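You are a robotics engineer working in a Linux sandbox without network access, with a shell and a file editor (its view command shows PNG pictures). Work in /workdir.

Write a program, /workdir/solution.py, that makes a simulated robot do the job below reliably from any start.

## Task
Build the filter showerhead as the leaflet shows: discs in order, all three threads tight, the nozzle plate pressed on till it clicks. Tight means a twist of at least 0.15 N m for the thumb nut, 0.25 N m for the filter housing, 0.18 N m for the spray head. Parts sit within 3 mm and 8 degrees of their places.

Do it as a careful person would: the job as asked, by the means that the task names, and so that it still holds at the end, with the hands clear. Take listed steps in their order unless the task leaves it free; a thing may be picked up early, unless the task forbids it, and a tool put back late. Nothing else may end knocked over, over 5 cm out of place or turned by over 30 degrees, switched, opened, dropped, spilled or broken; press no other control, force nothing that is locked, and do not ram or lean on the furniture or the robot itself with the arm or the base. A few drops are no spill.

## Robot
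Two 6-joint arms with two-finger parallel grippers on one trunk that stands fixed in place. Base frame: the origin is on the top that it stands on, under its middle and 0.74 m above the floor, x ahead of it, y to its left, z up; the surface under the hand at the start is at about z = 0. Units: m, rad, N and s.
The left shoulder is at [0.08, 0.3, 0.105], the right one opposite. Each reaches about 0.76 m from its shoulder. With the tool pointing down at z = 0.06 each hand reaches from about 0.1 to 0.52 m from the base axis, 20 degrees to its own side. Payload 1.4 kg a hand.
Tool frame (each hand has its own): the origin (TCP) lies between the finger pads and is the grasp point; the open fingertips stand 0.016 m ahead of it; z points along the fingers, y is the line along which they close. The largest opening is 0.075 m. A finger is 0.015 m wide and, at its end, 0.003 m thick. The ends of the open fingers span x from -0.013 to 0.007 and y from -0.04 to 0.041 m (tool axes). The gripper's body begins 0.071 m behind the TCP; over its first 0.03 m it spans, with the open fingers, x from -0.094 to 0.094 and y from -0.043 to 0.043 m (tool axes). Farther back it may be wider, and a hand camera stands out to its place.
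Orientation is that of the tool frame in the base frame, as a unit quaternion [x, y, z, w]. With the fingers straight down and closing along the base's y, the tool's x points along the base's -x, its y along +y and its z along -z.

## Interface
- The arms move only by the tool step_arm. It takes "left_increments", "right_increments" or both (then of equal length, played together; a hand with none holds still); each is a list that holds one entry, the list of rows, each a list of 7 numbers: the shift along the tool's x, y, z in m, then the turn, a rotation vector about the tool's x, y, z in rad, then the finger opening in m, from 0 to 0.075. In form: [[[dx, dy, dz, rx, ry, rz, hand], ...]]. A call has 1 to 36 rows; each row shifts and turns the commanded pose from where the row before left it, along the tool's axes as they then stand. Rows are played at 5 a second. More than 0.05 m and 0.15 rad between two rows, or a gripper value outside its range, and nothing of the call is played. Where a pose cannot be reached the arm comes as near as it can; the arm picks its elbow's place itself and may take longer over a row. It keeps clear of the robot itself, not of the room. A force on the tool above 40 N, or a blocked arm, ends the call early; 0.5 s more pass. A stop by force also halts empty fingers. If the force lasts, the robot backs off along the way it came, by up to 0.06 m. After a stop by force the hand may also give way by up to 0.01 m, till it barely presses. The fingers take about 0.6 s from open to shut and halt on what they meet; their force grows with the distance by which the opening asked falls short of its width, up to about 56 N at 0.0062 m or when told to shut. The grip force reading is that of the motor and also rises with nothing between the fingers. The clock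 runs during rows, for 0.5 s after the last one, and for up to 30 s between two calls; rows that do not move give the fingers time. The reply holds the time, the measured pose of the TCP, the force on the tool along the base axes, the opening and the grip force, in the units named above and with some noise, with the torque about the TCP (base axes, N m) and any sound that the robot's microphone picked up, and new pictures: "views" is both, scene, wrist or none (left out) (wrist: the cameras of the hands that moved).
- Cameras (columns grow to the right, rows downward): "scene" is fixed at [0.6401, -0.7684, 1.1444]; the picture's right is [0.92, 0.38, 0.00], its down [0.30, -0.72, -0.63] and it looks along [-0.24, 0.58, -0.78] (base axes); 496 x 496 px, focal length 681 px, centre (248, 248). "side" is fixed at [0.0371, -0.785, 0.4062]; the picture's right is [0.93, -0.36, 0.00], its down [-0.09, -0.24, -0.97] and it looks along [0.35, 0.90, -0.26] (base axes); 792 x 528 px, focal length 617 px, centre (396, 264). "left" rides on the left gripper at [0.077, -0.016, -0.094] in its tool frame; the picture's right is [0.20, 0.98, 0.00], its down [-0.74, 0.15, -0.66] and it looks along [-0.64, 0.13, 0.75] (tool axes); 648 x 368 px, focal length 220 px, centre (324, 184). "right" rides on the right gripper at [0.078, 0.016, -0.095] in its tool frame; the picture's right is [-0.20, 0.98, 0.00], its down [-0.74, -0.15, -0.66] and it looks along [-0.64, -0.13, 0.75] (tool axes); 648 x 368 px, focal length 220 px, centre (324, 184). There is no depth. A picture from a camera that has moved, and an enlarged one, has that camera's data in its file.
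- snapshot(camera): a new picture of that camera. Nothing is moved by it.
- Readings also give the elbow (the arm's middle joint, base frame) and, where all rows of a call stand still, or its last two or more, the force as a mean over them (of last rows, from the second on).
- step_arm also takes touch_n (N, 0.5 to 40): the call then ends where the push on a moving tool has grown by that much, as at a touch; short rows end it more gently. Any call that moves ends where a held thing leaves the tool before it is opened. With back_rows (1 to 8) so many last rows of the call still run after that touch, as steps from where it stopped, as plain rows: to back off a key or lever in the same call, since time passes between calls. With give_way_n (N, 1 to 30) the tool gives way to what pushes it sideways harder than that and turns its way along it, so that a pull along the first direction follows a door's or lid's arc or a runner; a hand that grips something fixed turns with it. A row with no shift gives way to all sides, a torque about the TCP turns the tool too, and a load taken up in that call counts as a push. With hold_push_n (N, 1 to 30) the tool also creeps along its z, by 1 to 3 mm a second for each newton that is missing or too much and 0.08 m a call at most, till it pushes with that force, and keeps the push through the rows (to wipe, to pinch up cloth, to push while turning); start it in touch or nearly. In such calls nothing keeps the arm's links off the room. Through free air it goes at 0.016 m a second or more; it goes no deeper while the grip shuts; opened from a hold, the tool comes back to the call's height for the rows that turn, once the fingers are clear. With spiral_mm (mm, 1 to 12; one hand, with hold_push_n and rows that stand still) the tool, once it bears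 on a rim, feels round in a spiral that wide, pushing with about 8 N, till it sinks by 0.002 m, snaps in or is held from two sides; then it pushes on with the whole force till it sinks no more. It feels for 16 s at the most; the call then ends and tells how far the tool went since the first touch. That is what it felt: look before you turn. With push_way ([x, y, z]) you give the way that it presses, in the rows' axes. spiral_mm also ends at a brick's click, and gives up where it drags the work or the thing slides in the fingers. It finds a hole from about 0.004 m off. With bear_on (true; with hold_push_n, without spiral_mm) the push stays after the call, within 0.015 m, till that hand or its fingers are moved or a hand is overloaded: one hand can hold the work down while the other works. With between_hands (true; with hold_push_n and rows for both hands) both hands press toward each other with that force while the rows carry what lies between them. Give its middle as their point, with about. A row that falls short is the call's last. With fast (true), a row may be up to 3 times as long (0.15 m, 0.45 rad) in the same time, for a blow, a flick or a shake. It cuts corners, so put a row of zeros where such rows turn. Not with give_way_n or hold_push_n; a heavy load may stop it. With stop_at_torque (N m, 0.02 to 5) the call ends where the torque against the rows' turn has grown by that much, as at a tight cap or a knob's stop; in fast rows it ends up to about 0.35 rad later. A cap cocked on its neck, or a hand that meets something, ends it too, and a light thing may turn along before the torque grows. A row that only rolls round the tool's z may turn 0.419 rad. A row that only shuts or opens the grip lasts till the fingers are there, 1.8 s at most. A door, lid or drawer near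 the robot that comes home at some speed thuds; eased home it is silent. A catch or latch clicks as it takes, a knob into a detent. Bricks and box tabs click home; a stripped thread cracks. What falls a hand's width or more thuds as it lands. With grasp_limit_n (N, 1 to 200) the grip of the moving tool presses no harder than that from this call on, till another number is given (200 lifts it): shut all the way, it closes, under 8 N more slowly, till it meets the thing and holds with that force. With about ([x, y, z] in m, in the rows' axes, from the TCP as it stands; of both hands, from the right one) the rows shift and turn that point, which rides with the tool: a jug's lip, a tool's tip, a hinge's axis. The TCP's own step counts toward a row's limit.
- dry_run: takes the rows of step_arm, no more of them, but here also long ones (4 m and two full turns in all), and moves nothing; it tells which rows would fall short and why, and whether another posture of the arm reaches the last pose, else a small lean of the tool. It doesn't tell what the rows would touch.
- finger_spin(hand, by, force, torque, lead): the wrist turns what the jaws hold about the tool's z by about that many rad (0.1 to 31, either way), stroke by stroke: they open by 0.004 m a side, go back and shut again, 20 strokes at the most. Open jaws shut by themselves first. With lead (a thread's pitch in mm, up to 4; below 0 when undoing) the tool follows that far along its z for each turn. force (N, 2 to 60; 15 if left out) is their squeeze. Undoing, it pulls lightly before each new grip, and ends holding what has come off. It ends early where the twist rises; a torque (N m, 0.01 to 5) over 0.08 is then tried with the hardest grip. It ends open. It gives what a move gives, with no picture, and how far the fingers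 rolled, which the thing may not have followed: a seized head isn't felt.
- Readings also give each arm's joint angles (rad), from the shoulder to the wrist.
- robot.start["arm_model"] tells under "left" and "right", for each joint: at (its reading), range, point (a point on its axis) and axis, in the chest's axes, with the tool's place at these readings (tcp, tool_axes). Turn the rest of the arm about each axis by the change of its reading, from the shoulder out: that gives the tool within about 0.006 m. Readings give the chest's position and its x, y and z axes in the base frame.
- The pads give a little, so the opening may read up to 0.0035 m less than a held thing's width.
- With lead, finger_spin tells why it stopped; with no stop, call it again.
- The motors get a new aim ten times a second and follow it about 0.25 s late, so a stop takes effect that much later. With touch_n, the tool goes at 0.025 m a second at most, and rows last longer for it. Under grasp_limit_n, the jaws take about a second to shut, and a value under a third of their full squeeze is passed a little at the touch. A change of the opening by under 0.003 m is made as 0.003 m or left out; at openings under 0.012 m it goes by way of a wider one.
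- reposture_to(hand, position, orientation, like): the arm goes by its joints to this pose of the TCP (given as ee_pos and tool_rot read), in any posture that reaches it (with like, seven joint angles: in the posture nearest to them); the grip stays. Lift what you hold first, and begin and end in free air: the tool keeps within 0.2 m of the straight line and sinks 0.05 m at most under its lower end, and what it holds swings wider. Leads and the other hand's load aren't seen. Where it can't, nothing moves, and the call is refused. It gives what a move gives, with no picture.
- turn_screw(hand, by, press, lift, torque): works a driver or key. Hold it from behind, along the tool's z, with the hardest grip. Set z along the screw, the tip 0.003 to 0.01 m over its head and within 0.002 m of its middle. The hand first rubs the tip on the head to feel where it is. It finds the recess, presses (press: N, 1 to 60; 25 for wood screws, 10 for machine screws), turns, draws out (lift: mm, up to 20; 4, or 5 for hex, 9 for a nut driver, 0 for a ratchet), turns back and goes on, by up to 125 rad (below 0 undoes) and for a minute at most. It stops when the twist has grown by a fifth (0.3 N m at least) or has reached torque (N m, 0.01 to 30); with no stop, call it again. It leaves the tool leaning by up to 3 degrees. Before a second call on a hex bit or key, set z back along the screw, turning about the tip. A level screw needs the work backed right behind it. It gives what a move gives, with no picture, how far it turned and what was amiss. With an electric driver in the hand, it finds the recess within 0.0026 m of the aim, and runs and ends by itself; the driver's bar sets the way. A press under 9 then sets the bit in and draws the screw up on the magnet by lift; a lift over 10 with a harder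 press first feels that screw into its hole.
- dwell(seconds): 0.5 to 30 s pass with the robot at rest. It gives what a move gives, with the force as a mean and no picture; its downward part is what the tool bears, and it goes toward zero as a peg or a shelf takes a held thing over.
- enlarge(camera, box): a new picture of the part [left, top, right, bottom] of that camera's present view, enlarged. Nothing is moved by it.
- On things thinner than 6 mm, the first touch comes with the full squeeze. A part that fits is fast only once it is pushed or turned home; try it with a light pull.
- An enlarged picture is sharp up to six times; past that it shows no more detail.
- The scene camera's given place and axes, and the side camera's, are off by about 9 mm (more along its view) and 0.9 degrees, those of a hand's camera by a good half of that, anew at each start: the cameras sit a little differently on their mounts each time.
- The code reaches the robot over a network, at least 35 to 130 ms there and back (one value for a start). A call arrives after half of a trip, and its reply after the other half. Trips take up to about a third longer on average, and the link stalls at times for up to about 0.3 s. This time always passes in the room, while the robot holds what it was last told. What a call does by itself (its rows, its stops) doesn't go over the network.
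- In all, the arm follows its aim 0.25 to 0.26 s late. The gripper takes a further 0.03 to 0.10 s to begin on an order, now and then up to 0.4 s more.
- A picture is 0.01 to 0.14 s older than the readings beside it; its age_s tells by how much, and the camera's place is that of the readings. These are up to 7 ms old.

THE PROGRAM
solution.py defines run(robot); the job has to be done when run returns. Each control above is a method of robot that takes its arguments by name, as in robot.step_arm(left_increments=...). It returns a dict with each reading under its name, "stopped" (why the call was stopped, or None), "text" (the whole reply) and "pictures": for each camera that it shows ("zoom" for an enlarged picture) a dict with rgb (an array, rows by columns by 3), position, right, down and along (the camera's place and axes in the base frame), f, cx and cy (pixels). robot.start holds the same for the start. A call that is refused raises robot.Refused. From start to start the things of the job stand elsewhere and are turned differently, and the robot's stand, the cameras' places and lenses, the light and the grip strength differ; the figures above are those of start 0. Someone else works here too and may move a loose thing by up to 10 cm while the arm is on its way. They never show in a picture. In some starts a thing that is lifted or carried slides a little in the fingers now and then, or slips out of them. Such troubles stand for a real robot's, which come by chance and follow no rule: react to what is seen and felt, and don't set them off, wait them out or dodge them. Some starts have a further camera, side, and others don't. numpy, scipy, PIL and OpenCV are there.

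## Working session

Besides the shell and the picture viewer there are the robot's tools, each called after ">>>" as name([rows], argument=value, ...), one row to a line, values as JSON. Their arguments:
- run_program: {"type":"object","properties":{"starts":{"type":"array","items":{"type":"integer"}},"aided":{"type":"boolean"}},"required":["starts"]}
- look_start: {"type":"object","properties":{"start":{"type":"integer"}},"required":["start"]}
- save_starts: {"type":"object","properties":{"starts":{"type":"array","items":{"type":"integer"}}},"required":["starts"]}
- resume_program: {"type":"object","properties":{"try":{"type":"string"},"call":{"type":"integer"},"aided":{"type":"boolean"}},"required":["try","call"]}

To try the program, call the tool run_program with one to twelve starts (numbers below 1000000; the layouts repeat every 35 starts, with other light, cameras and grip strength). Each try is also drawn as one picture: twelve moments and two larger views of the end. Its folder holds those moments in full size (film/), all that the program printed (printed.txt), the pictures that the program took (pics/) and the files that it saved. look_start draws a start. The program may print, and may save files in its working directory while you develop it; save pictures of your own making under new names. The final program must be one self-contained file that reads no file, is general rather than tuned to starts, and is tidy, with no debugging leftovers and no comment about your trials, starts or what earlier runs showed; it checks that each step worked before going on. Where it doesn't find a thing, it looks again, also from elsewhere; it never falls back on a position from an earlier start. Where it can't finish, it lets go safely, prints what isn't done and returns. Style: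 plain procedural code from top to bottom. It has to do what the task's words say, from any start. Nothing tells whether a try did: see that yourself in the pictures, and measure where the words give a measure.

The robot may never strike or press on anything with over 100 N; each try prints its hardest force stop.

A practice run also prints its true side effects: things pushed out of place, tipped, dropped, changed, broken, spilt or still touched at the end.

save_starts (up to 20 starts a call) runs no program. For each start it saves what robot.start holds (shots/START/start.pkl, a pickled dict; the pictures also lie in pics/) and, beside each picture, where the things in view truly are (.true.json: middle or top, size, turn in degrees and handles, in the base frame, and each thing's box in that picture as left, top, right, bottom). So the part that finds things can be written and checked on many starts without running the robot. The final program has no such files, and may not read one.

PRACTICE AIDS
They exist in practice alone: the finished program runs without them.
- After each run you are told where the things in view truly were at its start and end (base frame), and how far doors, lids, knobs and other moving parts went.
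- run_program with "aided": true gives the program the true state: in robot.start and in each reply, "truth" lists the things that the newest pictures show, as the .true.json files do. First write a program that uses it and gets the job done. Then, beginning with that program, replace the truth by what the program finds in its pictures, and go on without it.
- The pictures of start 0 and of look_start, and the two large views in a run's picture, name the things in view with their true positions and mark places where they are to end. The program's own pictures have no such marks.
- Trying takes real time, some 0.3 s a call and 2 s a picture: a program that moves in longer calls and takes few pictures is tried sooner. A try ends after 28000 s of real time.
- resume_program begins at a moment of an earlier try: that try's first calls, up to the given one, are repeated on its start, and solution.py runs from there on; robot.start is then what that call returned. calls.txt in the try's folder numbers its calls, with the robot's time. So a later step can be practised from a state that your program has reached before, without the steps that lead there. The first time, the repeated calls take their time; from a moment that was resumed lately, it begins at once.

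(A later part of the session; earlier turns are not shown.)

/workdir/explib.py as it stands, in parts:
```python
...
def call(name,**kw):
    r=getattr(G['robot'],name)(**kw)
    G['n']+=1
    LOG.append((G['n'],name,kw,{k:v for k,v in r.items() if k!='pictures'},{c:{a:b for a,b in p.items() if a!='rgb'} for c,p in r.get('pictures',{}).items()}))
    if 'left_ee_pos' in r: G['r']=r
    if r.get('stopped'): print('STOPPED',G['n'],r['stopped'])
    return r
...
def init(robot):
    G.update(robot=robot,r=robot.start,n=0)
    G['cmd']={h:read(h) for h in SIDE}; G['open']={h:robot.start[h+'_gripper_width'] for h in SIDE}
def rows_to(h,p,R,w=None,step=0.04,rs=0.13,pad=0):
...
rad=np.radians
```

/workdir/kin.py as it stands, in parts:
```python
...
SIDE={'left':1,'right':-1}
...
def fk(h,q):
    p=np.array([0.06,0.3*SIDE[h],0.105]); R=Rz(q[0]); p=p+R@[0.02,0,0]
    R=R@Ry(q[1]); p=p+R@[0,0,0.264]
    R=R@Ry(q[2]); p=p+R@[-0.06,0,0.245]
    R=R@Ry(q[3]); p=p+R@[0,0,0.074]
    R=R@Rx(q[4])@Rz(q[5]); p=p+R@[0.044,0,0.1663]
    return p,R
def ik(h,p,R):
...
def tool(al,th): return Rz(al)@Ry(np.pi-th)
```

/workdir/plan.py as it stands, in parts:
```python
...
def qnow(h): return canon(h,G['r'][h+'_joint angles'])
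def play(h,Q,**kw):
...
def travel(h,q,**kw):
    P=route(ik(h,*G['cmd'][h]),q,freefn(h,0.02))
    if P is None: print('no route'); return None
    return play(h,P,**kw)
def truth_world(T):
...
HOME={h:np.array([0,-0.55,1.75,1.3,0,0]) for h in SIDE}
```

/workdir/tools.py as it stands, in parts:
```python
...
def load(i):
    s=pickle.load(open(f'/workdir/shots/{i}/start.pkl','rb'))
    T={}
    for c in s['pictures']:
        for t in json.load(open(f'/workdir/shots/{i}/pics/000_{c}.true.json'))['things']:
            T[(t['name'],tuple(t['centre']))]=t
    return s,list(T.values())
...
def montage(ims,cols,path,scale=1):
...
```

```bash
cd /workdir; cat plan.py; cat vis.py; cat tools.py
```

```text
def turn(axis,a):
    a=np.asarray(a,float); R=np.zeros(a.shape+(3,3)); i,j=(axis+1)%3,(axis+2)%3
    R[...,axis,axis]=1; R[...,i,i]=R[...,j,j]=np.cos(a); R[...,j,i]=np.sin(a); R[...,i,j]=-np.sin(a)
    return R
def links(h,q):
    R=turn(2,q[...,0]); sh=np.array([0.06,0.3*SIDE[h],0.105])+R@[0.02,0,0]
    R=R@turn(1,q[...,1]); el=sh+R@[0,0,0.264]
    R=R@turn(1,q[...,2]); kn=el+R@[-0.06,0,0.03]; wr=el+R@[-0.06,0,0.245]
    R=R@turn(1,q[...,3]); W=wr+R@[0,0,0.074]; mot=W+R@[-0.06,0,0]
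    R=R@turn(0,q[...,4])@turn(2,q[...,5])
    return (sh,el,kn,wr,mot),W+R@[0.044,0,0.1663],R
def hand_balls(h,w):
    B=[]
    for s in (1,-1):
        for z,xs,t,r in ((0.011,(0.002,-0.008),0.0,0.005),(-0.005,(0.001,-0.018),0.004,0.007),(-0.025,(-0.002,-0.02,-0.035),0.008,0.01),(-0.048,(-0.005,-0.03,-0.055,-0.078,-0.095),0.011,0.014)):
            B+=[(x,s*(w/2+t),z,r) for x in xs]
    B+=[(x,y,-0.076,0.019) for x in (-0.012,-0.047,-0.083) for y in (-0.027,0,0.027)]
    B+=[(-0.044,0,z,0.036) for z in (-0.1,-0.135,-0.17)]
    B+=[(x,-SIDE[h]*(x+0.044)*0.14,-0.105,r) for x,r in ((0.085,0.022),(0.05,0.013),(0.025,0.013),(0,0.013))]
    return np.array(B)
def balls(h,q,w):
    (sh,el,kn,wr,mot),p,R=links(h,q); B=hand_balls(h,w)
    arm=[sh+(el-sh)*t for t in (0.3,0.55,0.8,1)]+[kn+(wr-kn)*t for t in (0,0.25,0.5,0.75,1)]+[mot]
    return np.concatenate([p[...,None,:]+np.einsum('...ij,kj->...ki',R,B[:,:3]),np.stack(arm,-2)],-2),np.r_[B[:,3],[0.045]*9,0.04]
MAST=np.array([(0,0,z,0.05) for z in (0.0,0.03)]+[(-0.3*max(z-0.1,0),0,z,0.035) for z in np.arange(0.07,0.7,0.035)])
def clearance(h,q,w,cyls,others):
    c,r=balls(h,q,w)
    d=(c[...,2]-r).min(-1)
    dr=np.hypot(c[...,None,0]-cyls[:,0],c[...,None,1]-cyls[:,1])-cyls[:,2]; dz=c[...,None,2]-cyls[:,3]
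    d=np.minimum(d,(np.where((dr>0)&(dz>0),np.hypot(dr,dz),np.maximum(dr,dz))-r[:,None]).min((-1,-2)))
    return np.minimum(d,(np.linalg.norm(c[...,None,:]-others[:,:3],axis=-1)-others[:,3]-r[:,None]).min((-1,-2)))
def route(a,b,free):
    def ok(a,b): return free(np.linspace(a,b,int(np.abs(b-a).max()/0.04)+2)).all()
    if ok(a,b): return [a,b]
    rs=np.random.RandomState(1); trees=[[(a,None)],[(b,None)]]
    for it in range(1500):
        T,U=trees[it%2],trees[1-it%2]
        x=np.clip(a+(b-a)*rs.rand()+rs.randn(6)*0.5,LO+0.08,HI-0.08)
        near=min(T,key=lambda n:np.abs(n[0]-x).sum()); x=near[0]+(x-near[0])*min(1,0.5/np.abs(x-near[0]).max())
        if not ok(near[0],x): continue
        T.append((x,near)); m=min(U,key=lambda n:np.abs(n[0]-x).sum())
        if ok(m[0],x):
            ends=[]
            for n in (T[-1],m):
                ends.append([])
                while n: ends[-1].append(n[0]); n=n[1]
            P=ends[it%2][::-1]+ends[1-it%2]; out=[P[0]]; i=0
            while i<len(P)-1:
                i=next(j for j in range(len(P)-1,i,-1) if j==i+1 or ok(P[i],P[j])); out.append(P[i])
            return out
def qnow(h): return canon(h,G['r'][h+'_joint angles'])
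def play(h,Q,**kw):
    rows=[]
    for a,b in zip(Q[:-1],Q[1:]):
        p,R=links(h,np.linspace(a,b,21))[1:]
        n=int(max(np.linalg.norm(np.diff(p,axis=0),axis=1).max()*20/0.045,np.linalg.norm(Ro.from_matrix(R[:-1].transpose(0,2,1)@R[1:]).as_rotvec(),axis=1).max()*20/0.14))+1
        for q in np.linspace(a,b,n+1)[1:]: rows+=rows_to(h,*fk(h,q),step=0.049,rs=0.149)
    rows+=[[0]*6+[G['open'][h]]]*2
    while len(rows)>36: call('step_arm',**{h+'_increments':[rows[:36]]}); rows=rows[36:]
    return call('step_arm',**{h+'_increments':[rows]},**kw)
def other(h): return 'left' if h=='right' else 'right'
def freefn(h,m=0.025):
    c,r=balls(other(h),qnow(other(h)),0.075); O=np.vstack([MAST,np.c_[c,r+0.02]])
    return lambda q:clearance(h,q,0.075,G['cyls'],O)>m
def travel(h,q,**kw):
    P=route(ik(h,*G['cmd'][h]),q,freefn(h,0.02))
    if P is None: print('no route'); return None
    return play(h,P,**kw)
def truth_world(T):
    C=[]
    for t in T:
        x,y,_=t['centre']; a=rad(t['yaw'])
        if t['name']=='leaflet':
            for s in np.linspace(-0.2,0.2,11):
                for d,z in ((-0.07,0.1),(-0.02,0.2),(0.03,0.27)): C.append((x+s*np.cos(a)-d*np.sin(a),y+s*np.sin(a)+d*np.cos(a),0.03,z))
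        elif t['name']=='filter housing': C.append((x,y,0.07,0.06))
        else: C.append((x,y,t['size'][0]/2,t['foot_top_z'][1]))
    D={t['name']:t for t in T}; a=rad(-45 if D['housing seal']['yaw']<-112 else 0)
    st=np.array(D['housing seal']['centre'])+Rz(a)@[0.07,0.17,0]; G['stand']=st
    C+=[(st[0],st[1],0.07,0.035),(st[0],st[1],0.045,0.175)]
    G['cyls']=np.array(C); G['T']=D
HOME={h:np.array([0,-0.55,1.75,1.3,0,0]) for h in SIDE}
import numpy as np, cv2
from scipy.spatial.transform import Rotation as Ro
def rot(v): return Ro.from_rotvec(v).as_matrix()
def mkview(p):
    return dict(p=np.array(p['position'],float),R=Ro.from_matrix(np.array([p['right'],p['down'],p['along']]).T).as_matrix(),f=p['f'],c=np.array([p['cx'],p['cy']])-0.5,
                img=cv2.GaussianBlur(np.sqrt(p['rgb'].astype(np.float32)/255),(0,0),0.7),rgb=p['rgb'])
def project(v,X):
    d=(X-v['p'])@v['R']
    return v['c']+v['f']*d[...,:2]/np.maximum(d[...,2:],1e-3)
def frame(ax):
    ax=np.asarray(ax,float); ax=ax/np.linalg.norm(ax)
    x=np.cross([0,1,0] if abs(ax[1])<0.9 else [1,0,0],ax); x/=np.linalg.norm(x)
    return np.array([x,np.cross(ax,x),ax]).T
def hidden(prof,P,C,eps=0.0007):
    a,b=prof[:-1],prof[1:]
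    D=C-P; L=np.linalg.norm(D,axis=1,keepdims=True); D=D/L
    dz=b[:,1]-a[:,1]; flat=np.abs(dz)<1e-6
    out=np.zeros(len(P),bool)
    with np.errstate(all='ignore'):
        t=(a[flat,1]-P[:,2:])/D[:,2:]
        r=np.hypot(P[:,:1]+t*D[:,:1],P[:,1:2]+t*D[:,1:2])
        out|=((t>eps)&(t<L)&((r-a[flat,0])*(r-b[flat,0])<0)).any(1)
        a,b=a[~flat],b[~flat]; k=(b[:,0]-a[:,0])/dz[~flat]
        r0=a[:,0]-2e-5+k*(P[:,2:]-a[:,1]); r1=k*D[:,2:]
        A=D[:,:1]**2+D[:,1:2]**2-r1**2; B=P[:,:1]*D[:,:1]+P[:,1:2]*D[:,1:2]-r0*r1; Cc=P[:,:1]**2+P[:,1:2]**2-r0**2
        s=np.sqrt(B*B-A*Cc)
        for t in ((-B+s)/A,(-B-s)/A):
            z=P[:,2:]+t*D[:,2:]
            out|=((t>eps)&(t<L)&((z-a[:,1])*(z-b[:,1])<0)).any(1)
    return out
def outline(prof,C,gap,rims=None,sides=None):
    P,T,K=[],[],[]
    for i,(r,z) in enumerate(prof):
        if r>0 and (rims is None or i in rims):
            a=np.linspace(0,2*np.pi,max(12,int(2*np.pi*r/gap)),endpoint=False)
            P.append(np.c_[r*np.cos(a),r*np.sin(a),0*a+z]); T.append(np.c_[-np.sin(a),np.cos(a),0*a]); K+=[i]*len(a)
    for i,((r0,z0),(r1,z1)) in enumerate(zip(prof[:-1],prof[1:])):
        if z1-z0>0.002 and (sides is None or i in sides):
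            c=(r0+(r1-r0)/(z1-z0)*(C[2]-z0))/np.hypot(C[0],C[1])
            if abs(c)<1:
                n=max(2,int((z1-z0)/gap)); s=(np.arange(n)[:,None]+0.5)/n
                for a in np.arctan2(C[1],C[0])+np.array([1,-1])*np.arccos(c):
                    A=np.array([r0*np.cos(a),r0*np.sin(a),z0]); B=np.array([r1*np.cos(a),r1*np.sin(a),z1])
                    P.append(A+s*(B-A)); T.append(np.tile((B-A)/np.linalg.norm(B-A),(n,1))); K+=[100+i]*n
    P,T,K=np.vstack(P),np.vstack(T),np.array(K)
    ok=~hidden(prof,P,C)
    return P[ok],T[ok],K[ok]
def strips(v,uv,n,w,step=0.5):
    s=np.arange(-w,w+1e-6,step); t=np.c_[-n[:,1],n[:,0]]
    acc=0
    for k in (-1.5,0,1.5):
        m=(uv[:,None]+k*t[:,None]+s[:,None]*n[:,None]).astype(np.float32)
        acc=acc+cv2.remap(v['img'],m[...,0],m[...,1],cv2.INTER_CUBIC,borderMode=cv2.BORDER_REPLICATE)/3
    return s,np.linalg.norm(np.gradient(acc,step,axis=1),axis=2)
def edges(v,X,T,w):
    uv=project(v,X); t=project(v,X+1e-4*T)-uv; t/=np.linalg.norm(t,axis=1,keepdims=True)+1e-12
    n=np.c_[t[:,1],-t[:,0]]
    s,g=strips(v,uv,n,w+1)
    pk=(g[:,1:-1]>=g[:,:-2])&(g[:,1:-1]>g[:,2:])
    sc=pk*np.sqrt(g[:,1:-1])*np.exp(-0.5*(s[1:-1]/w)**2)
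    j=sc.argmax(1)+1; i=np.arange(len(X))
    a,b,c=g[i,j-1],g[i,j],g[i,j+1]
    off=s[j]+0.5*0.5*(a-c)/np.minimum(a-2*b+c,-1e-9)
    h,wd=v['img'].shape[:2]
    ok=pk.any(1)&(uv>2).all(1)&(uv<[wd-3,h-3]).all(1)
    return uv+np.where(ok,off,0)[:,None]*n,n,ok*np.clip(b/0.03,0,1)
def cyl(r,h,ri=0): return np.array([(ri,0),(r,0),(r,h),(ri,h)]+([(ri,0)] if ri else []),float)
def draw(v,X,col=(255,0,0),im=None,k=1):
    if im is None: im=cv2.resize(v['rgb'],None,fx=k,fy=k,interpolation=cv2.INTER_CUBIC)
    for u in (project(v,X)+0.5)*k-0.5:
        if abs(u).max()<5000: cv2.circle(im,tuple(np.round(u*16).astype(int)),8,col,-1,cv2.LINE_AA,4)
    return im
import numpy as np, cv2, pickle, json
from PIL import Image
def proj(p,X):
    d=np.asarray(X,float)-p['position']
    z=d@p['along']
    return np.stack([p['cx']+p['f']*(d@p['right'])/z,p['cy']+p['f']*(d@p['down'])/z],-1)
def load(i):
    s=pickle.load(open(f'/workdir/shots/{i}/start.pkl','rb'))
    T={}
    for c in s['pictures']:
        for t in json.load(open(f'/workdir/shots/{i}/pics/000_{c}.true.json'))['things']:
            T[(t['name'],tuple(t['centre']))]=t
    return s,list(T.values())
def loadpic(path):
    p=json.load(open(path.replace('.png','.json')))
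    p={k:(np.array(v) if isinstance(v,list) else v) for k,v in p.items()}
    p['rgb']=np.array(Image.open(path).convert('RGB'))
    return p
def montage(ims,cols,path,scale=1):
    h=max(i.shape[0] for i in ims); w=max(i.shape[1] for i in ims)
    rows=(len(ims)+cols-1)//cols
    W=np.zeros((h*rows,w*cols,3),np.uint8)
    for j,i in enumerate(ims):
        if i.ndim==2: i=np.dstack([i]*3)
        W[(j//cols)*h:(j//cols)*h+i.shape[0],(j%cols)*w:(j%cols)*w+i.shape[1]]=i
    if scale!=1: W=cv2.resize(W,None,fx=scale,fy=scale,interpolation=cv2.INTER_AREA if scale<1 else cv2.INTER_CUBIC)
    Image.fromarray(W).save(path)
def ray(p,uv):
    d=p['along']+p['right']*(uv[0]-p['cx'])/p['f']+p['down']*(uv[1]-p['cy'])/p['f']
    return d/np.linalg.norm(d)
def onz(p,uv,z):
    d=ray(p,uv); return p['position']+d*(z-p['position'][2])/d[2]
def tri(obs):
    A=0;b=0
    for p,uv in obs:
        d=ray(p,uv); M=np.eye(3)-np.outer(d,d); A=A+M; b=b+M@p['position']
    return np.linalg.solve(A,b)
```

```bash
cd /workdir; cat cal1.py; cat cal2.py; cat geo1.py; cat e4.py
```

```text
from tools import *
from vis import *
from kin import *
from scipy.optimize import least_squares
import glob,sys
np.set_printoptions(precision=2,suppress=True,linewidth=200)
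def fingermask(v,h):
    g=v['rgb'].max(2)<100
    n,l=cv2.connectedComponents(g.astype(np.uint8))
    return cv2.dilate((l==l[340,324]).astype(np.uint8),np.ones((7,7)))>0
SH={'disc':cyl(0.023,0.013,0.006),'screen':cyl(0.023,0.008,0.006),'nut':cyl(0.014,0.013,0.0055),'plate':cyl(0.029,0.013)}
def pts(v,T,mask):
    Xs,Ts,I=[],[],[]
    for k,t in enumerate(T):
        sh=SH.get(t['name'].split()[-1])
        if sh is None: continue
        o=np.array([*t['centre'][:2],0]); d=(o-v['p'])@v['R'][:,2]
        if d<0.05: continue
        P,Tn,K=outline(sh,v['p']-o,2.5*d/v['f'])
        uv=project(v,P+o); ok=(uv>2).all(1)&(uv<[645,365]).all(1)
        ok[ok]=~mask[uv[ok,1].astype(int),uv[ok,0].astype(int)]
        Xs.append(P[ok]+o); Ts.append(Tn[ok]); I+=[k]*ok.sum()
    return np.vstack(Xs),np.vstack(Ts),np.array(I)
def solve(p,T):
    v=mkview(p); v0=dict(v); mask=fingermask(v,0)
    gx=cv2.Sobel(v['img'],-1,1,0)/8; gy=cv2.Sobel(v['img'],-1,0,1)/8
    J=[cv2.GaussianBlur(a.sum(2),(0,0),1.0) for a in (gx*gx,gx*gy,gy*gy)]
    nrm=J[0]+J[2]+0.0008
    A=cv2.GaussianBlur((J[0]-J[2])/nrm*~mask,(0,0),1); B=cv2.GaussianBlur(2*J[1]/nrm*~mask,(0,0),1)
    X,Tn,I=pts(v,T,mask)
    uv=project(v,X); t=project(v,X+1e-4*Tn)-uv; an=2*np.arctan2(-t[:,0],t[:,1])
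    def score(x):
        u=project(dict(v0,p=v0['p']+x[:3],R=rot(x[3:])@v0['R']),X).astype(np.float32)[None]
        return (cv2.remap(A,u[...,0],u[...,1],1)[0]*np.cos(an)+cv2.remap(B,u[...,0],u[...,1],1)[0]*np.sin(an)).mean()
    rs=np.random.RandomState(0); sig=np.array([.008]*3+[.04]*3)
    pop=rs.randn(3000,6)*sig; 
    for it in range(7):
        sc=np.array([score(x) for x in pop]); top=pop[np.argsort(-sc)[:30]]
        pop=np.vstack([top,np.repeat(top,25,0)+rs.randn(750,6)*sig*0.3*0.7**it])
    x=top[0]
    for w in (3,3,2,1.5,1.5):
        v=dict(v0,p=v0['p']+x[:3],R=rot(x[3:])@v0['R'])
        X,Tn,I=pts(v,T,mask); E,n,wt=edges(v,X,Tn,w)
        f=lambda x:np.r_[((project(dict(v0,p=v0['p']+x[:3],R=rot(x[3:])@v0['R']),X)-E)*n).sum(1)*wt,x[:3]/0.05]
        r=least_squares(f,x,loss='cauchy',f_scale=0.5); x=r.x
    return dict(v0,p=v0['p']+x[:3],R=rot(x[3:])@v0['R']),x,np.median(abs(r.fun)),len(set(I)),X,sc.max()
if __name__=='__main__':
    s,T=load(0); ims=[]
    for f in sorted(glob.glob('runs/007_start0/pics/*left.png')):
        v,x,e,n,X,sc=solve(loadpic(f),T)
        print(f[-12:-9],x[:3]*1000,np.degrees(x[3:]),'cam',np.degrees(x[3:])@v['R'],round(e,2),n,round(sc,2)); ims.append(draw(v,X))
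    montage([ims[i] for i in (2,7,11,15)],2,'pics/m.png')
from cal1 import *
import pickle,os
def dataset(run,start):
    fn=run+'/cal.pkl'
    if os.path.exists(fn): return pickle.load(open(fn,'rb'))
    s,T=load(start%35); L=pickle.load(open(run+'/log.pkl','rb')); out={}
    for h in SIDE:
        fs=sorted(glob.glob(f'{run}/pics/*_{h}.png'))[1:]
        ls=[l for l in L if h in l[4]]
        assert len(fs)==len(ls)
        out[h]=[]
        for f,l in zip(fs,ls):
            p=loadpic(f)
            try: v,x,e,n,X,sc=solve(p,T)
            except Exception: continue
            v0=mkview(p)
            out[h].append(dict(f=f,r=l[3],p0=v0['p'],R0=v0['R'],p=v['p'],R=v['R'],e=e,n=n,sc=sc))
    pickle.dump(out,open(fn,'wb')); return out
def chain(h,q):
    p=np.array([0.06,0.3*SIDE[h],0.105]); P=[p];A=[np.array([0,0,1.])]; R=Rz(q[0]); p=p+R@[0.02,0,0]
    for i,l in ((1,[0,0,0.264]),(2,[-0.06,0,0.245]),(3,[0,0,0.074])):
        P.append(p);A.append(R[:,1]); R=R@Ry(q[i]); p=p+R@l
    P.append(p);A.append(R[:,0]); R=R@Rx(q[4]); P.append(p);A.append(R[:,2]); R=R@Rz(q[5]); 
    return np.array(P),np.array(A),p+R@[0.044,0,0.1663],R
def torque(h,q):
    P,A,p,R=chain(h,q)
    ms=[(1.47,(P[1]+P[2])/2,1),(0.98,(P[2]+P[3])/2,2),(0.47,(P[3]+P[4])/2,3),(0.4,P[4]+R[:,2]*0.02,4),(0.5,P[4]+R[:,2]*0.08,5)]
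    return np.array([sum(np.cross(c-P[j],[0,0,-9.81*m])@A[j] for m,c,k in ms if k>=j) for j in range(6)])
def fit(h,D,use,verbose=True):
    D=[d for d in D if d['n']>=3 and d['sc']>0.45]
    for d in D:
        d['q']=canon(h,d['r'][h+'_joint angles']); p,R=fk(h,d['q']); d['tau']=torque(h,d['q'])
        d['m']=(R.T@(d['p0']-p),R.T@d['R0'])
    sig=np.array([.05]*6+[.01]*6+[.005]*3+[.01]*3+[0.005]*3+[.01]*3+[.01]*6)*np.repeat(use,6)+1e-9
    def f(x):
        x=x*sig; out=[]
        for d in D:
            p,R=fk(h,d['q']+x[:6]+x[6:12]*d['tau']+x[24:30]*np.tanh(d['tau']/0.05))
            b=np.array([0.06,0.3*SIDE[h],0.0]); Rb=rot(x[21:24]); p=b+x[18:21]+Rb@(p-b); R=Rb@R
            pc=p+R@(d['m'][0]+x[12:15]); Rc=R@rot(x[15:18])@d['m'][1]
            k=d['R'][:,2]*0.25
            out+=[(pc-d['p'])*1000,Ro.from_matrix(Rc@d['R'].T).as_rotvec()*250]
        return np.r_[np.concatenate(out),x/sig]
    r=least_squares(f,np.zeros(30),loss='soft_l1'); x=r.x*sig
    res=r.fun[:-30].reshape(-1,6)
    print(h,len(D),use,'rms mm',np.sqrt((res[:,:3]**2).mean(0)),'deg',np.degrees(np.sqrt((res[:,3:]**2).mean(0))/250))
    if verbose: print('  off',np.degrees(x[:6]),'comp',np.degrees(x[6:12]),'mount',x[12:15]*1000,np.degrees(x[15:18]),'\n  base',x[18:21]*1000,np.degrees(x[21:24]),'play',np.degrees(x[24:]))
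    return x,res,D
if __name__=='__main__':
    D=dataset('runs/007_start0',0)['left']
    for use in ([1,0,0,0,0],[1,0,1,0,0],[1,1,1,0,0],[1,1,1,1,0],[1,1,1,0,1]): x,res,D=fit('left',D,use)
    for d,r in zip(D,res): print(np.degrees(d['q']),d['tau'],r,d['m'][0]*1000)
from cal2 import *
def model_cam(h,x,d):
    q=canon(h,d['r'][h+'_joint angles']); p,R=fk(h,q); m=(R.T@(d['p0']-p),R.T@d['R0']); tau=torque(h,q)
    p,R=fk(h,q+x[:6]+x[6:12]*tau); b=np.array([0.06,0.3*SIDE[h],0.0]); Rb=rot(x[21:24]); p=b+x[18:21]+Rb@(p-b); R=Rb@R
    return p+R@(m[0]+x[12:15]),R@rot(x[15:18])@m[1]
def zooms(run,X):
    L=pickle.load(open(run+'/log.pkl','rb')); fs=sorted(glob.glob(run+'/pics/*zoom.png')); V=[]
    for l in L:
        if 'right_ee_pos' in l[3]: last=l[3]
        if l[1]=='enlarge':
            h=l[2]['camera']; v=mkview(loadpic(fs[len(V)])); v['p'],v['R']=model_cam(h,X[h],dict(r=last,p0=v['p'],R0=v['R'])); V.append(v)
    return V
def gridpic(v,o,ax,r,z0,z1,s=0.0002):
    ax=np.array(ax,float); u=np.cross(ax,v['p']-o); u/=np.linalg.norm(u)
    a,z=np.meshgrid(np.arange(-r,r,s),np.arange(z1,z0,-s)); m=project(v,o+a[...,None]*u+z[...,None]*ax).astype(np.float32)
    im=cv2.remap(v['rgb'],m[...,0],m[...,1],2)
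    for k in range(int(np.ceil(z0*100)),int(z1*100)+1):
        i=min(im.shape[0]-1,int(round((z1-k/100)/s))); im[i,::4]=(255,0,0); cv2.putText(im,str(k*10),(0,i),0,0.4,(255,255,0))
    for k in range(-int(r*100),int(r*100)+1): im[::4,min(im.shape[1]-1,int(round((r+k/100)/s)))]=(255,0,0)
    return im
if __name__=='__main__':
    D=dataset('runs/009_start13',13); X={h:fit(h,D[h],[1,1,1,1,0],False)[0] for h in SIDE}
    V=zooms('runs/010_start13',X); pickle.dump(V,open('V13.pkl','wb'))
    def r(v,uv): 
        d=v['R']@np.r_[(np.array([647,367])-uv-v['c'])/v['f'],1]; return d/np.linalg.norm(d)
    for i,uv in ((0,(358,225)),(2,(395,122)),(0,(383,57)),(1,(450,86))):
        print(V[i]['p']*1000,[(V[i]['p']+r(V[i],uv)*(z-V[i]['p'][2])/r(V[i],uv)[2])*1000 for z in (0.07,0.075,0.167)])
    o=np.array([0.41,-0.045,0])
    montage([gridpic(V[i],o,[0,0,1],0.045,0.02,0.18) for i in (0,1,2)],3,'pics/m.png')
def zoom_at(h,P,X,half):
    d=np.array(X)-P['position']; u=np.array([P['cx'],P['cy']])+P['f']*np.array([d@P['right'],d@P['down']])/(d@P['along'])
    x=int(np.clip(u[0]-half*1.76,0,648-half*3.52-1)); y=int(np.clip(u[1]-half,0,368-2*half))
    call('enlarge',camera=h,box=[x,y,x+int(half*3.52),y+2*half])
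def look(h,X,th,dist,half,up=0.3,db=0):
    X=np.array(X,float); free=freefn(h,0.03); b=np.arctan2(X[1]-0.3*SIDE[h],X[0]-0.06)+rad(db)
    for da in (0,15,-15,30,-30,45,-45,60,-60,80,-80):
      for k in (1,1.15,1.3):
        R=tool(b+rad(da),rad(th)); s=SIDE[h]
        d=np.array([-0.64,0.13*s,0.75])-up*np.array([-0.74,0.15*s,-0.66]); d/=np.linalg.norm(d)
        p=X-R@(np.array([0.077,-0.016*s,-0.094])+d*dist*k)
        if margin(h,p,R)>0.1 and ik(h,p,R)[2]>0.8 and ik(h,p,R)[1]>-0.9 and free(ik(h,p,R)):
            r=travel(h,ik(h,p,R),views='wrist'); zoom_at(h,r['pictures'][h],X,half); return
    print('none',X)
def run(robot):
    init(robot); T={(t['name'],t['centre'][0]):t for t in robot.start['truth']}
    truth_world(list(T.values())); D=G['T']; st=G['stand']*[1,1,0]
    for h in SIDE: play(h,[qnow(h),HOME[h]])
    h='left'
    look(h,st+[0,0,0.11],45,0.2,100); look(h,st+[0,0,0.16],45,0.17,40); look(h,st+[0,0,0.065],45,0.19,60);look(h,st+[0,0,0.065],20,0.19,60)
    for n in ('copper filter disc','thumb nut','mesh screen','spray head'):
        look(h,D[n]['centre'],30,0.15,60); look(h,D[n]['centre'],0,0.15,60)
    travel(h,HOME[h]); h='right'
    for n in ('nozzle plate','housing seal','rubber washer','flow limiter','filter housing'):
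        look(h,D[n]['centre'],30,0.15,{'filter housing':100,'rubber washer':45,'flow limiter':45}.get(n,65)); look(h,D[n]['centre'],0,0.15,{'filter housing':100,'rubber washer':45,'flow limiter':45}.get(n,65))
    save()
```

View /workdir/start0/pics/000_side.png

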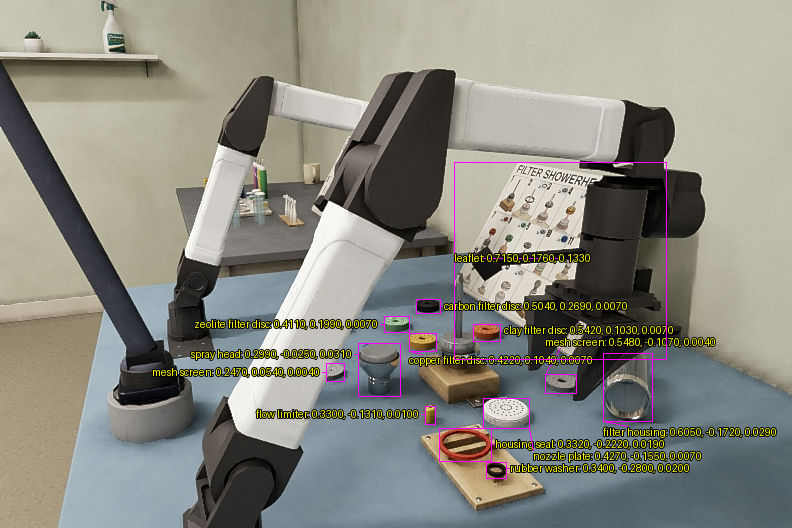

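```bash
cd /workdir; ls runs runs/010_start13 runs/010_start13/pics; python3 -c "
from tools import *
s,T=load(0)
for t in T: print(t)
"
```

```text
runs:
002_start1
004_start1
005_start3
005_start6
005_start8
006_start0
007_start0
008_start0
009_start0
009_start13
009_start20
009_start8
010_start13

runs/010_start13:
calls.txt
film
film.png
log.pkl
pics
printed.txt
solution.py

runs/010_start13/pics:
000_left.json
000_left.png
000_right.json
000_right.png
000_scene.json
000_scene.png
000_side.json
000_side.png
003_left.json
003_left.png
005_zoom.json
005_zoom.png
006_left.json
006_left.png
007_zoom.json
007_zoom.png
008_left.json
008_left.png
009_zoom.json
009_zoom.png
010_left.json
010_left.png
012_zoom.json
012_zoom.png
013_left.json
013_left.png
014_zoom.json
014_zoom.png
015_left.json
015_left.png
017_zoom.json
017_zoom.png
018_left.json
018_left.png
019_zoom.json
019_zoom.png
022_right.json
022_right.png
023_zoom.json
023_zoom.png
024_right.json
024_right.png
025_zoom.json
025_zoom.png
026_right.json
026_right.png
028_zoom.json
028_zoom.png
029_right.json
029_right.png
030_zoom.json
030_zoom.png
031_right.json
031_right.png
032_zoom.json
032_zoom.png
033_right.json
033_right.png
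035_zoom.json
035_zoom.png
{'name': 'housing seal', 'centre': [0.332, -0.222, 0.019], 'size': [0.059, 0.059, 0.005], 'yaw': -85.0, 'tilt': 1, 'foot_top_z': [0.016, 0.023], 'box': [439, 428, 491, 461]}
{'name': 'mesh screen', 'centre': [0.548, -0.107, 0.004], 'size': [0.046, 0.046, 0.008], 'yaw': 136.0, 'tilt': 0, 'foot_top_z': [0.0, 0.008], 'box': [545, 374, 576, 393]}
{'name': 'copper filter disc', 'centre': [0.422, 0.104, 0.007], 'size': [0.046, 0.046, 0.013], 'yaw': -140.0, 'tilt': 0, 'foot_top_z': [0.0, 0.013], 'box': [409, 333, 436, 351]}
{'name': 'calcium filter disc', 'centre': [0.309, 0.22, 0.007], 'size': [0.046, 0.046, 0.013], 'yaw': 124.0, 'tilt': 0, 'foot_top_z': [0.0, 0.013]}
{'name': 'carbon filter disc', 'centre': [0.504, 0.269, 0.007], 'size': [0.046, 0.046, 0.013], 'yaw': 155.0, 'tilt': 0, 'foot_top_z': [0.0, 0.013], 'box': [416, 299, 440, 313]}
{'name': 'clay filter disc', 'centre': [0.542, 0.103, 0.007], 'size': [0.046, 0.046, 0.013], 'yaw': 165.0, 'tilt': 0, 'foot_top_z': [0.0, 0.013], 'box': [473, 324, 500, 341]}
{'name': 'zeolite filter disc', 'centre': [0.411, 0.199, 0.007], 'size': [0.046, 0.046, 0.013], 'yaw': 30.0, 'tilt': 0, 'foot_top_z': [0.0, 0.013], 'box': [384, 316, 409, 332]}
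{'name': 'mesh screen', 'centre': [0.247, 0.054, 0.004], 'size': [0.046, 0.046, 0.008], 'yaw': -2.0, 'tilt': 0, 'foot_top_z': [0.0, 0.008], 'box': [326, 363, 344, 381]}
{'name': 'flow limiter', 'centre': [0.33, -0.131, 0.01], 'size': [0.013, 0.013, 0.02], 'yaw': 85.0, 'tilt': 0, 'foot_top_z': [0.0, 0.021], 'box': [425, 406, 435, 424]}
{'name': 'rubber washer', 'centre': [0.34, -0.28, 0.02], 'size': [0.021, 0.02, 0.005], 'yaw': -90.0, 'tilt': 0, 'foot_top_z': [0.017, 0.022], 'box': [486, 462, 506, 478]}
{'name': 'thumb nut', 'centre': [0.33, 0.102, 0.007], 'size': [0.028, 0.028, 0.013], 'yaw': -65.0, 'tilt': 0, 'foot_top_z': [0.0, 0.013]}
{'name': 'filter housing', 'centre': [0.605, -0.172, 0.029], 'size': [0.058, 0.058, 0.131], 'yaw': 79.0, 'tilt': 90, 'foot_top_z': [0.0, 0.058], 'box': [603, 353, 652, 421]}
{'name': 'spray head', 'centre': [0.299, -0.025, 0.031], 'size': [0.058, 0.058, 0.062], 'yaw': 76.0, 'tilt': 0, 'foot_top_z': [0.0, 0.063], 'box': [358, 343, 400, 396]}
{'name': 'nozzle plate', 'centre': [0.427, -0.155, 0.007], 'size': [0.058, 0.058, 0.013], 'yaw': -76.0, 'tilt': 0, 'foot_top_z': [0.0, 0.013], 'box': [483, 398, 529, 428]}
{'name': 'leaflet', 'centre': [0.715, 0.176, 0.133], 'size': [0.42, 0.193, 0.265], 'yaw': -90.0, 'tilt': 0, 'foot_top_z': [0.0, 0.265], 'box': [454, 162, 666, 359]}
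```

```bash
cd /workdir; python3 -c "
import pickle,numpy as np
L=pickle.load(open('runs/009_start0/log.pkl','rb'))
l=L[5]; print(l[1],{k:(v if 'incre' not in k else len(v[0])) for k,v in l[2].items()}); 
for k,v in l[3].items():
    if k!='truth': print(k,repr(v)[:700])
print(l[4])
s=pickle.load(open('shots/0/start.pkl','rb')); print(s.keys())
"; cat e3.py | head -40
```

```text
step_arm {'left_increments': 6, 'views': 'wrist'}
stopped None
text "t: 12.8\nleft_ee_pos: [0.2212, 0.1473, 0.1151]\nleft_tool_rot: [0.116, 0.972, -0.029, 0.203]\nleft_ft_force: [0.4, 0.6, 0.0]\nleft_mean force: [0.18, -0.18, 0.71]\nleft_moment: [-0.04, -0.02, 0.0]\nleft_gripper_width: 0.075\nleft_grasp_force: 0.1\nleft_joint angles: [0.819, -0.386, 0.0, 2.178, 0.993, 1.787, 0.543]\nleft_elbow: [0.006, 0.3579, 0.3499]\nright_ee_pos: [0.2545, -0.3002, 0.2563]\nright_tool_rot: [-0.002, 0.951, 0.003, 0.31]\nright_ft_force: [-0.5, 0.3, 1.0]\nright_mean force: [0.24, -0.27, 0.92]\nright_moment: [0.05, 0.01, 0.01]\nright_gripper_width: 0.075\nright_grasp_force: 0.0\nright_joint angles: [-0.009, -0.548, 0.0, 1.742, 1.318, 1.559, -0.007]\nright_elbow: [-0.0569, -0.2
t 12.8
left_ee_pos [0.2212, 0.1473, 0.1151]
left_tool_rot [0.116, 0.972, -0.029, 0.203]
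left_ft_force [0.4, 0.6, 0.0]
left_mean force [0.18, -0.18, 0.71]
left_moment [-0.04, -0.02, 0.0]
left_gripper_width 0.075
left_grasp_force 0.1
left_joint angles [0.819, -0.386, 0.0, 2.178, 0.993, 1.787, 0.543]
left_elbow [0.006, 0.3579, 0.3499]
right_ee_pos [0.2545, -0.3002, 0.2563]
right_tool_rot [-0.002, 0.951, 0.003, 0.31]
right_ft_force [-0.5, 0.3, 1.0]
right_mean force [0.24, -0.27, 0.92]
right_moment [0.05, 0.01, 0.01]
right_gripper_width 0.075
right_grasp_force 0.0
right_joint angles [-0.009, -0.548, 0.0, 1.742, 1.318, 1.559, -0.007]
right_elbow [-0.0569, -0.2991, 0.3299]
left joints allow a turn about the tool's z of [2.967, -1.571]
chest position [-0.0001, -0.0001, 0.1048]
chest axes [[1.0, 0.0, 0.0], [0.0, 1.0, 0.0], [0.0, 0.0, 1.0]]
{'left': {'position': array([0.1118, 0.1569, 0.1699]), 'right': array([ 0.052 ,  0.9949, -0.086 ]), 'down': array([0.4395, 0.0544, 0.8966]), 'along': array([ 0.8967, -0.0844, -0.4345]), 'f': 219.8, 'cx': 324.0, 'cy': 184.0, 'age_s': 0.046}}
dict_keys(['stopped', 'text', 't', 'left_ee_pos', 'left_tool_rot', 'left_ft_force', 'left_moment', 'left_gripper_width', 'left_grasp_force', 'left_joint angles', 'left_elbow', 'right_ee_pos', 'right_tool_rot', 'right_ft_force', 'right_moment', 'right_gripper_width', 'right_grasp_force', 'right_joint angles', 'right_elbow', 'chest position', 'chest axes', 'pictures', 'arm_model'])
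def zoom_at(h,X,half):
    P=G['last'] ; d=np.array(X)-P['position']; u=np.array([P['cx'],P['cy']])+P['f']*np.array([d@P['right'],d@P['down']])/(d@P['along'])
    x=int(np.clip(u[0]-half*1.76,0,648-half*3.52-1)); y=int(np.clip(u[1]-half,0,368-2*half))
    call('enlarge',camera=h,box=[x,y,x+int(half*3.52),y+2*half])
def run(robot):
    init(robot); T={(t['name'],t['centre'][0]):t for t in robot.start['truth']}
    truth_world(list(T.values())); rs=np.random.RandomState(0)
    things=[np.array(t['centre']) for t in T.values() if t['name'].split()[-1] in ('disc','screen','nut','plate')]
    for h in SIDE: play(h,[qnow(h),HOME[h]])
    for h in SIDE:
        free=freefn(h,0.04); Q=[]
        while len(Q)<22:
            p=rs.uniform([0.1,-0.45,0.06],[0.6,0.45,0.27]); b=np.arctan2(p[1]-0.3*SIDE[h],p[0]-0.06)
            R=tool(b+rs.uniform(-1.6,1.6),rad(rs.uniform(-10,55)))
            if margin(h,p,R)<0.1 or not free(ik(h,p,R)): continue
            c=p+R@[0.077,0,-0.094]; s=SIDE[h]; n=0
            for X in things:
                d=(X-c)@R; z=d@[-0.64,0.13*s,0.75]; u=d@[0.2*s,0.98,0]/z*220; v=d@[-0.74,0.15*s,-0.66]/z*220
                n+=0<z<0.4 and abs(u)<290 and -160<v<(-20 if abs(u)<170 else 100)
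            if n>=4 or (n>=3 and rs.rand()<0.1): Q.append(ik(h,p,R))
        while Q:
            q=Q.pop(int(np.argmin([np.abs(q-qnow(h)).max() for q in Q]))); travel(h,q,views='wrist')
        travel(h,HOME[h])
    save()
```

```bash
cd /workdir; cat > e5.py <<'E'
def run(robot):
    init(robot); T={(t['name'],t['centre'][0]):t for t in robot.start['truth']}
    truth_world(list(T.values())); rs=np.random.RandomState(0)
    for h in SIDE: play(h,[qnow(h),HOME[h]])
    h='left'; out=[]
    for p,al,th in (([0.35,0.15,0.2],-30,42),([0.5,0.25,0.08],0,42),([0.25,0.2,0.08],-30,10)):
        q0=ik(h,np.array(p),tool(rad(al),rad(th))); travel(h,q0); q=q0.copy()
        for k in range(40):
            if k%8<6: q=q0+np.clip(q-q0+rs.randn(6)*rs.choice([0.002,0.006,0.02]),-0.04,0.04)
            rows=rows_to(h,*fk(h,q),pad=rs.choice([0,0,2]))
            r=call('step_arm',left_increments=[rows])
            out.append((q0,q,qnow(h),ik(h,np.array(r['left_ee_pos']),fk(h,qnow(h))[1]),len(rows),r['t'],r['left_ft_force'],r['left_moment']))
    pickle.dump(out,open('db.pkl','wb'))
E
cat kin.py explib.py plan.py e5.py > solution.py
```

```text
(no output)
```

>>> run_program(starts=[0,35], aided=true)

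```text
start 0: the program ran to its end; ended at 130 s after 125 calls; force stops 0; side effects: none; picture: runs/011_start0/film.png
truly, at the start (base frame, m): housing seal middle [0.332, -0.222, 0.019], turned -85.0 degrees; mesh screen middle [0.548, -0.107, 0.004], turned 136.0 degrees; copper filter disc middle [0.422, 0.104, 0.007], turned -140.0 degrees; calcium filter disc middle [0.309, 0.22, 0.007], turned 124.0 degrees; carbon filter disc middle [0.504, 0.269, 0.007], turned 155.0 degrees; clay filter disc middle [0.542, 0.103, 0.007], turned 165.0 degrees; zeolite filter disc middle [0.411, 0.199, 0.007], turned 30.0 degrees; mesh screen middle [0.247, 0.054, 0.004], turned -2.0 degrees; flow limiter middle [0.33, -0.131, 0.01], turned 85.0 degrees; rubber washer middle [0.34, -0.28, 0.02], turned -90.0 degrees; thumb nut middle [0.33, 0.102, 0.007], turned -65.0 degrees; filter housing middle [0.605, -0.172, 0.029], turned 79.0 degrees; spray head middle [0.299, -0.025, 0.031], turned 76.0 degrees; nozzle plate middle [0.427, -0.155, 0.007], turned -76.0 degrees; leaflet middle [0.715, 0.176, 0.133], turned -90.0 degrees
truly, at the end (base frame, m): housing seal middle [0.332, -0.222, 0.019], turned -85.0 degrees; mesh screen middle [0.548, -0.107, 0.004], turned 136.0 degrees; copper filter disc middle [0.422, 0.104, 0.007], turned -140.0 degrees; calcium filter disc middle [0.309, 0.22, 0.007], turned 124.0 degrees; carbon filter disc middle [0.504, 0.269, 0.007], turned 155.0 degrees; clay filter disc middle [0.542, 0.103, 0.007], turned 165.0 degrees; zeolite filter disc middle [0.411, 0.199, 0.007], turned 30.0 degrees; mesh screen middle [0.247, 0.054, 0.004], turned -2.0 degrees; flow limiter middle [0.33, -0.131, 0.01], turned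 85.0 degrees; rubber washer middle [0.34, -0.28, 0.02], turned -90.0 degrees; thumb nut middle [0.33, 0.102, 0.007], turned -65.0 degrees; filter housing middle [0.605, -0.172, 0.029], turned 79.0 degrees; spray head middle [0.299, -0.025, 0.031], turned 76.0 degrees; nozzle plate middle [0.427, -0.155, 0.007], turned -76.0 degrees

start 35: the program ran to its end; ended at 133 s after 125 calls; force stops 0; side effects: none; picture: runs/011_start35/film.png
truly, at the start (base frame, m): housing seal middle [0.332, -0.222, 0.019], turned -85.0 degrees; mesh screen middle [0.548, -0.107, 0.004], turned 136.0 degrees; copper filter disc middle [0.422, 0.104, 0.007], turned -140.0 degrees; calcium filter disc middle [0.309, 0.22, 0.007], turned 124.0 degrees; carbon filter disc middle [0.504, 0.269, 0.007], turned 155.0 degrees; clay filter disc middle [0.542, 0.103, 0.007], turned 165.0 degrees; zeolite filter disc middle [0.411, 0.199, 0.007], turned 30.0 degrees; mesh screen middle [0.247, 0.054, 0.004], turned -2.0 degrees; flow limiter middle [0.33, -0.131, 0.01], turned 85.0 degrees; rubber washer middle [0.34, -0.28, 0.02], turned -90.0 degrees; thumb nut middle [0.33, 0.102, 0.007], turned -65.0 degrees; filter housing middle [0.605, -0.172, 0.029], turned 79.0 degrees; spray head middle [0.299, -0.025, 0.031], turned 76.0 degrees; nozzle plate middle [0.427, -0.155, 0.007], turned -76.0 degrees; leaflet middle [0.715, 0.176, 0.133], turned -90.0 degrees
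truly, at the end (base frame, m): housing seal middle [0.332, -0.222, 0.019], turned -85.0 degrees; mesh screen middle [0.548, -0.107, 0.004], turned 136.0 degrees; copper filter disc middle [0.422, 0.104, 0.007], turned -140.0 degrees; calcium filter disc middle [0.309, 0.22, 0.007], turned 124.0 degrees; carbon filter disc middle [0.504, 0.269, 0.007], turned 155.0 degrees; clay filter disc middle [0.542, 0.103, 0.007], turned 165.0 degrees; zeolite filter disc middle [0.411, 0.199, 0.007], turned 30.0 degrees; mesh screen middle [0.247, 0.054, 0.004], turned -2.0 degrees; flow limiter middle [0.33, -0.131, 0.01], turned 85.0 degrees; rubber washer middle [0.34, -0.28, 0.02], turned -90.0 degrees; thumb nut middle [0.33, 0.102, 0.007], turned -65.0 degrees; filter housing middle [0.605, -0.172, 0.029], turned 79.0 degrees; spray head middle [0.299, -0.025, 0.031], turned 76.0 degrees; nozzle plate middle [0.427, -0.155, 0.007], turned -76.0 degrees
```

```bash
cd /workdir; cat > a1.py <<'E'
import pickle,numpy as np,cv2,sys
from tools import montage
np.set_printoptions(precision=1,suppress=True,linewidth=200)
ims=[]
for run in ('011_start0','011_start35'):
  O=pickle.load(open(f'runs/{run}/db.pkl','rb'))
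  q0=np.array([o[0] for o in O]); c=np.array([o[1] for o in O]); q=np.array([o[3] for o in O])
  for j in range(6):
    im=np.full((130,700,3),255,np.uint8)
    for a,col in (((c-q0),(255,0,0)),((q-q0),(0,0,255))):
        cv2.polylines(im,[np.c_[np.arange(len(O))*5.8,65-a[:,j]*1400].astype(np.int32)],False,col,1,cv2.LINE_AA)
    im[-1]=0; im[:,-1]=0; ims.append(im)
montage([ims[i+6*k] for i in range(6) for k in (0,1)],2,'pics/m.png')
E
python3 a1.py
```

```text
(no output)
```

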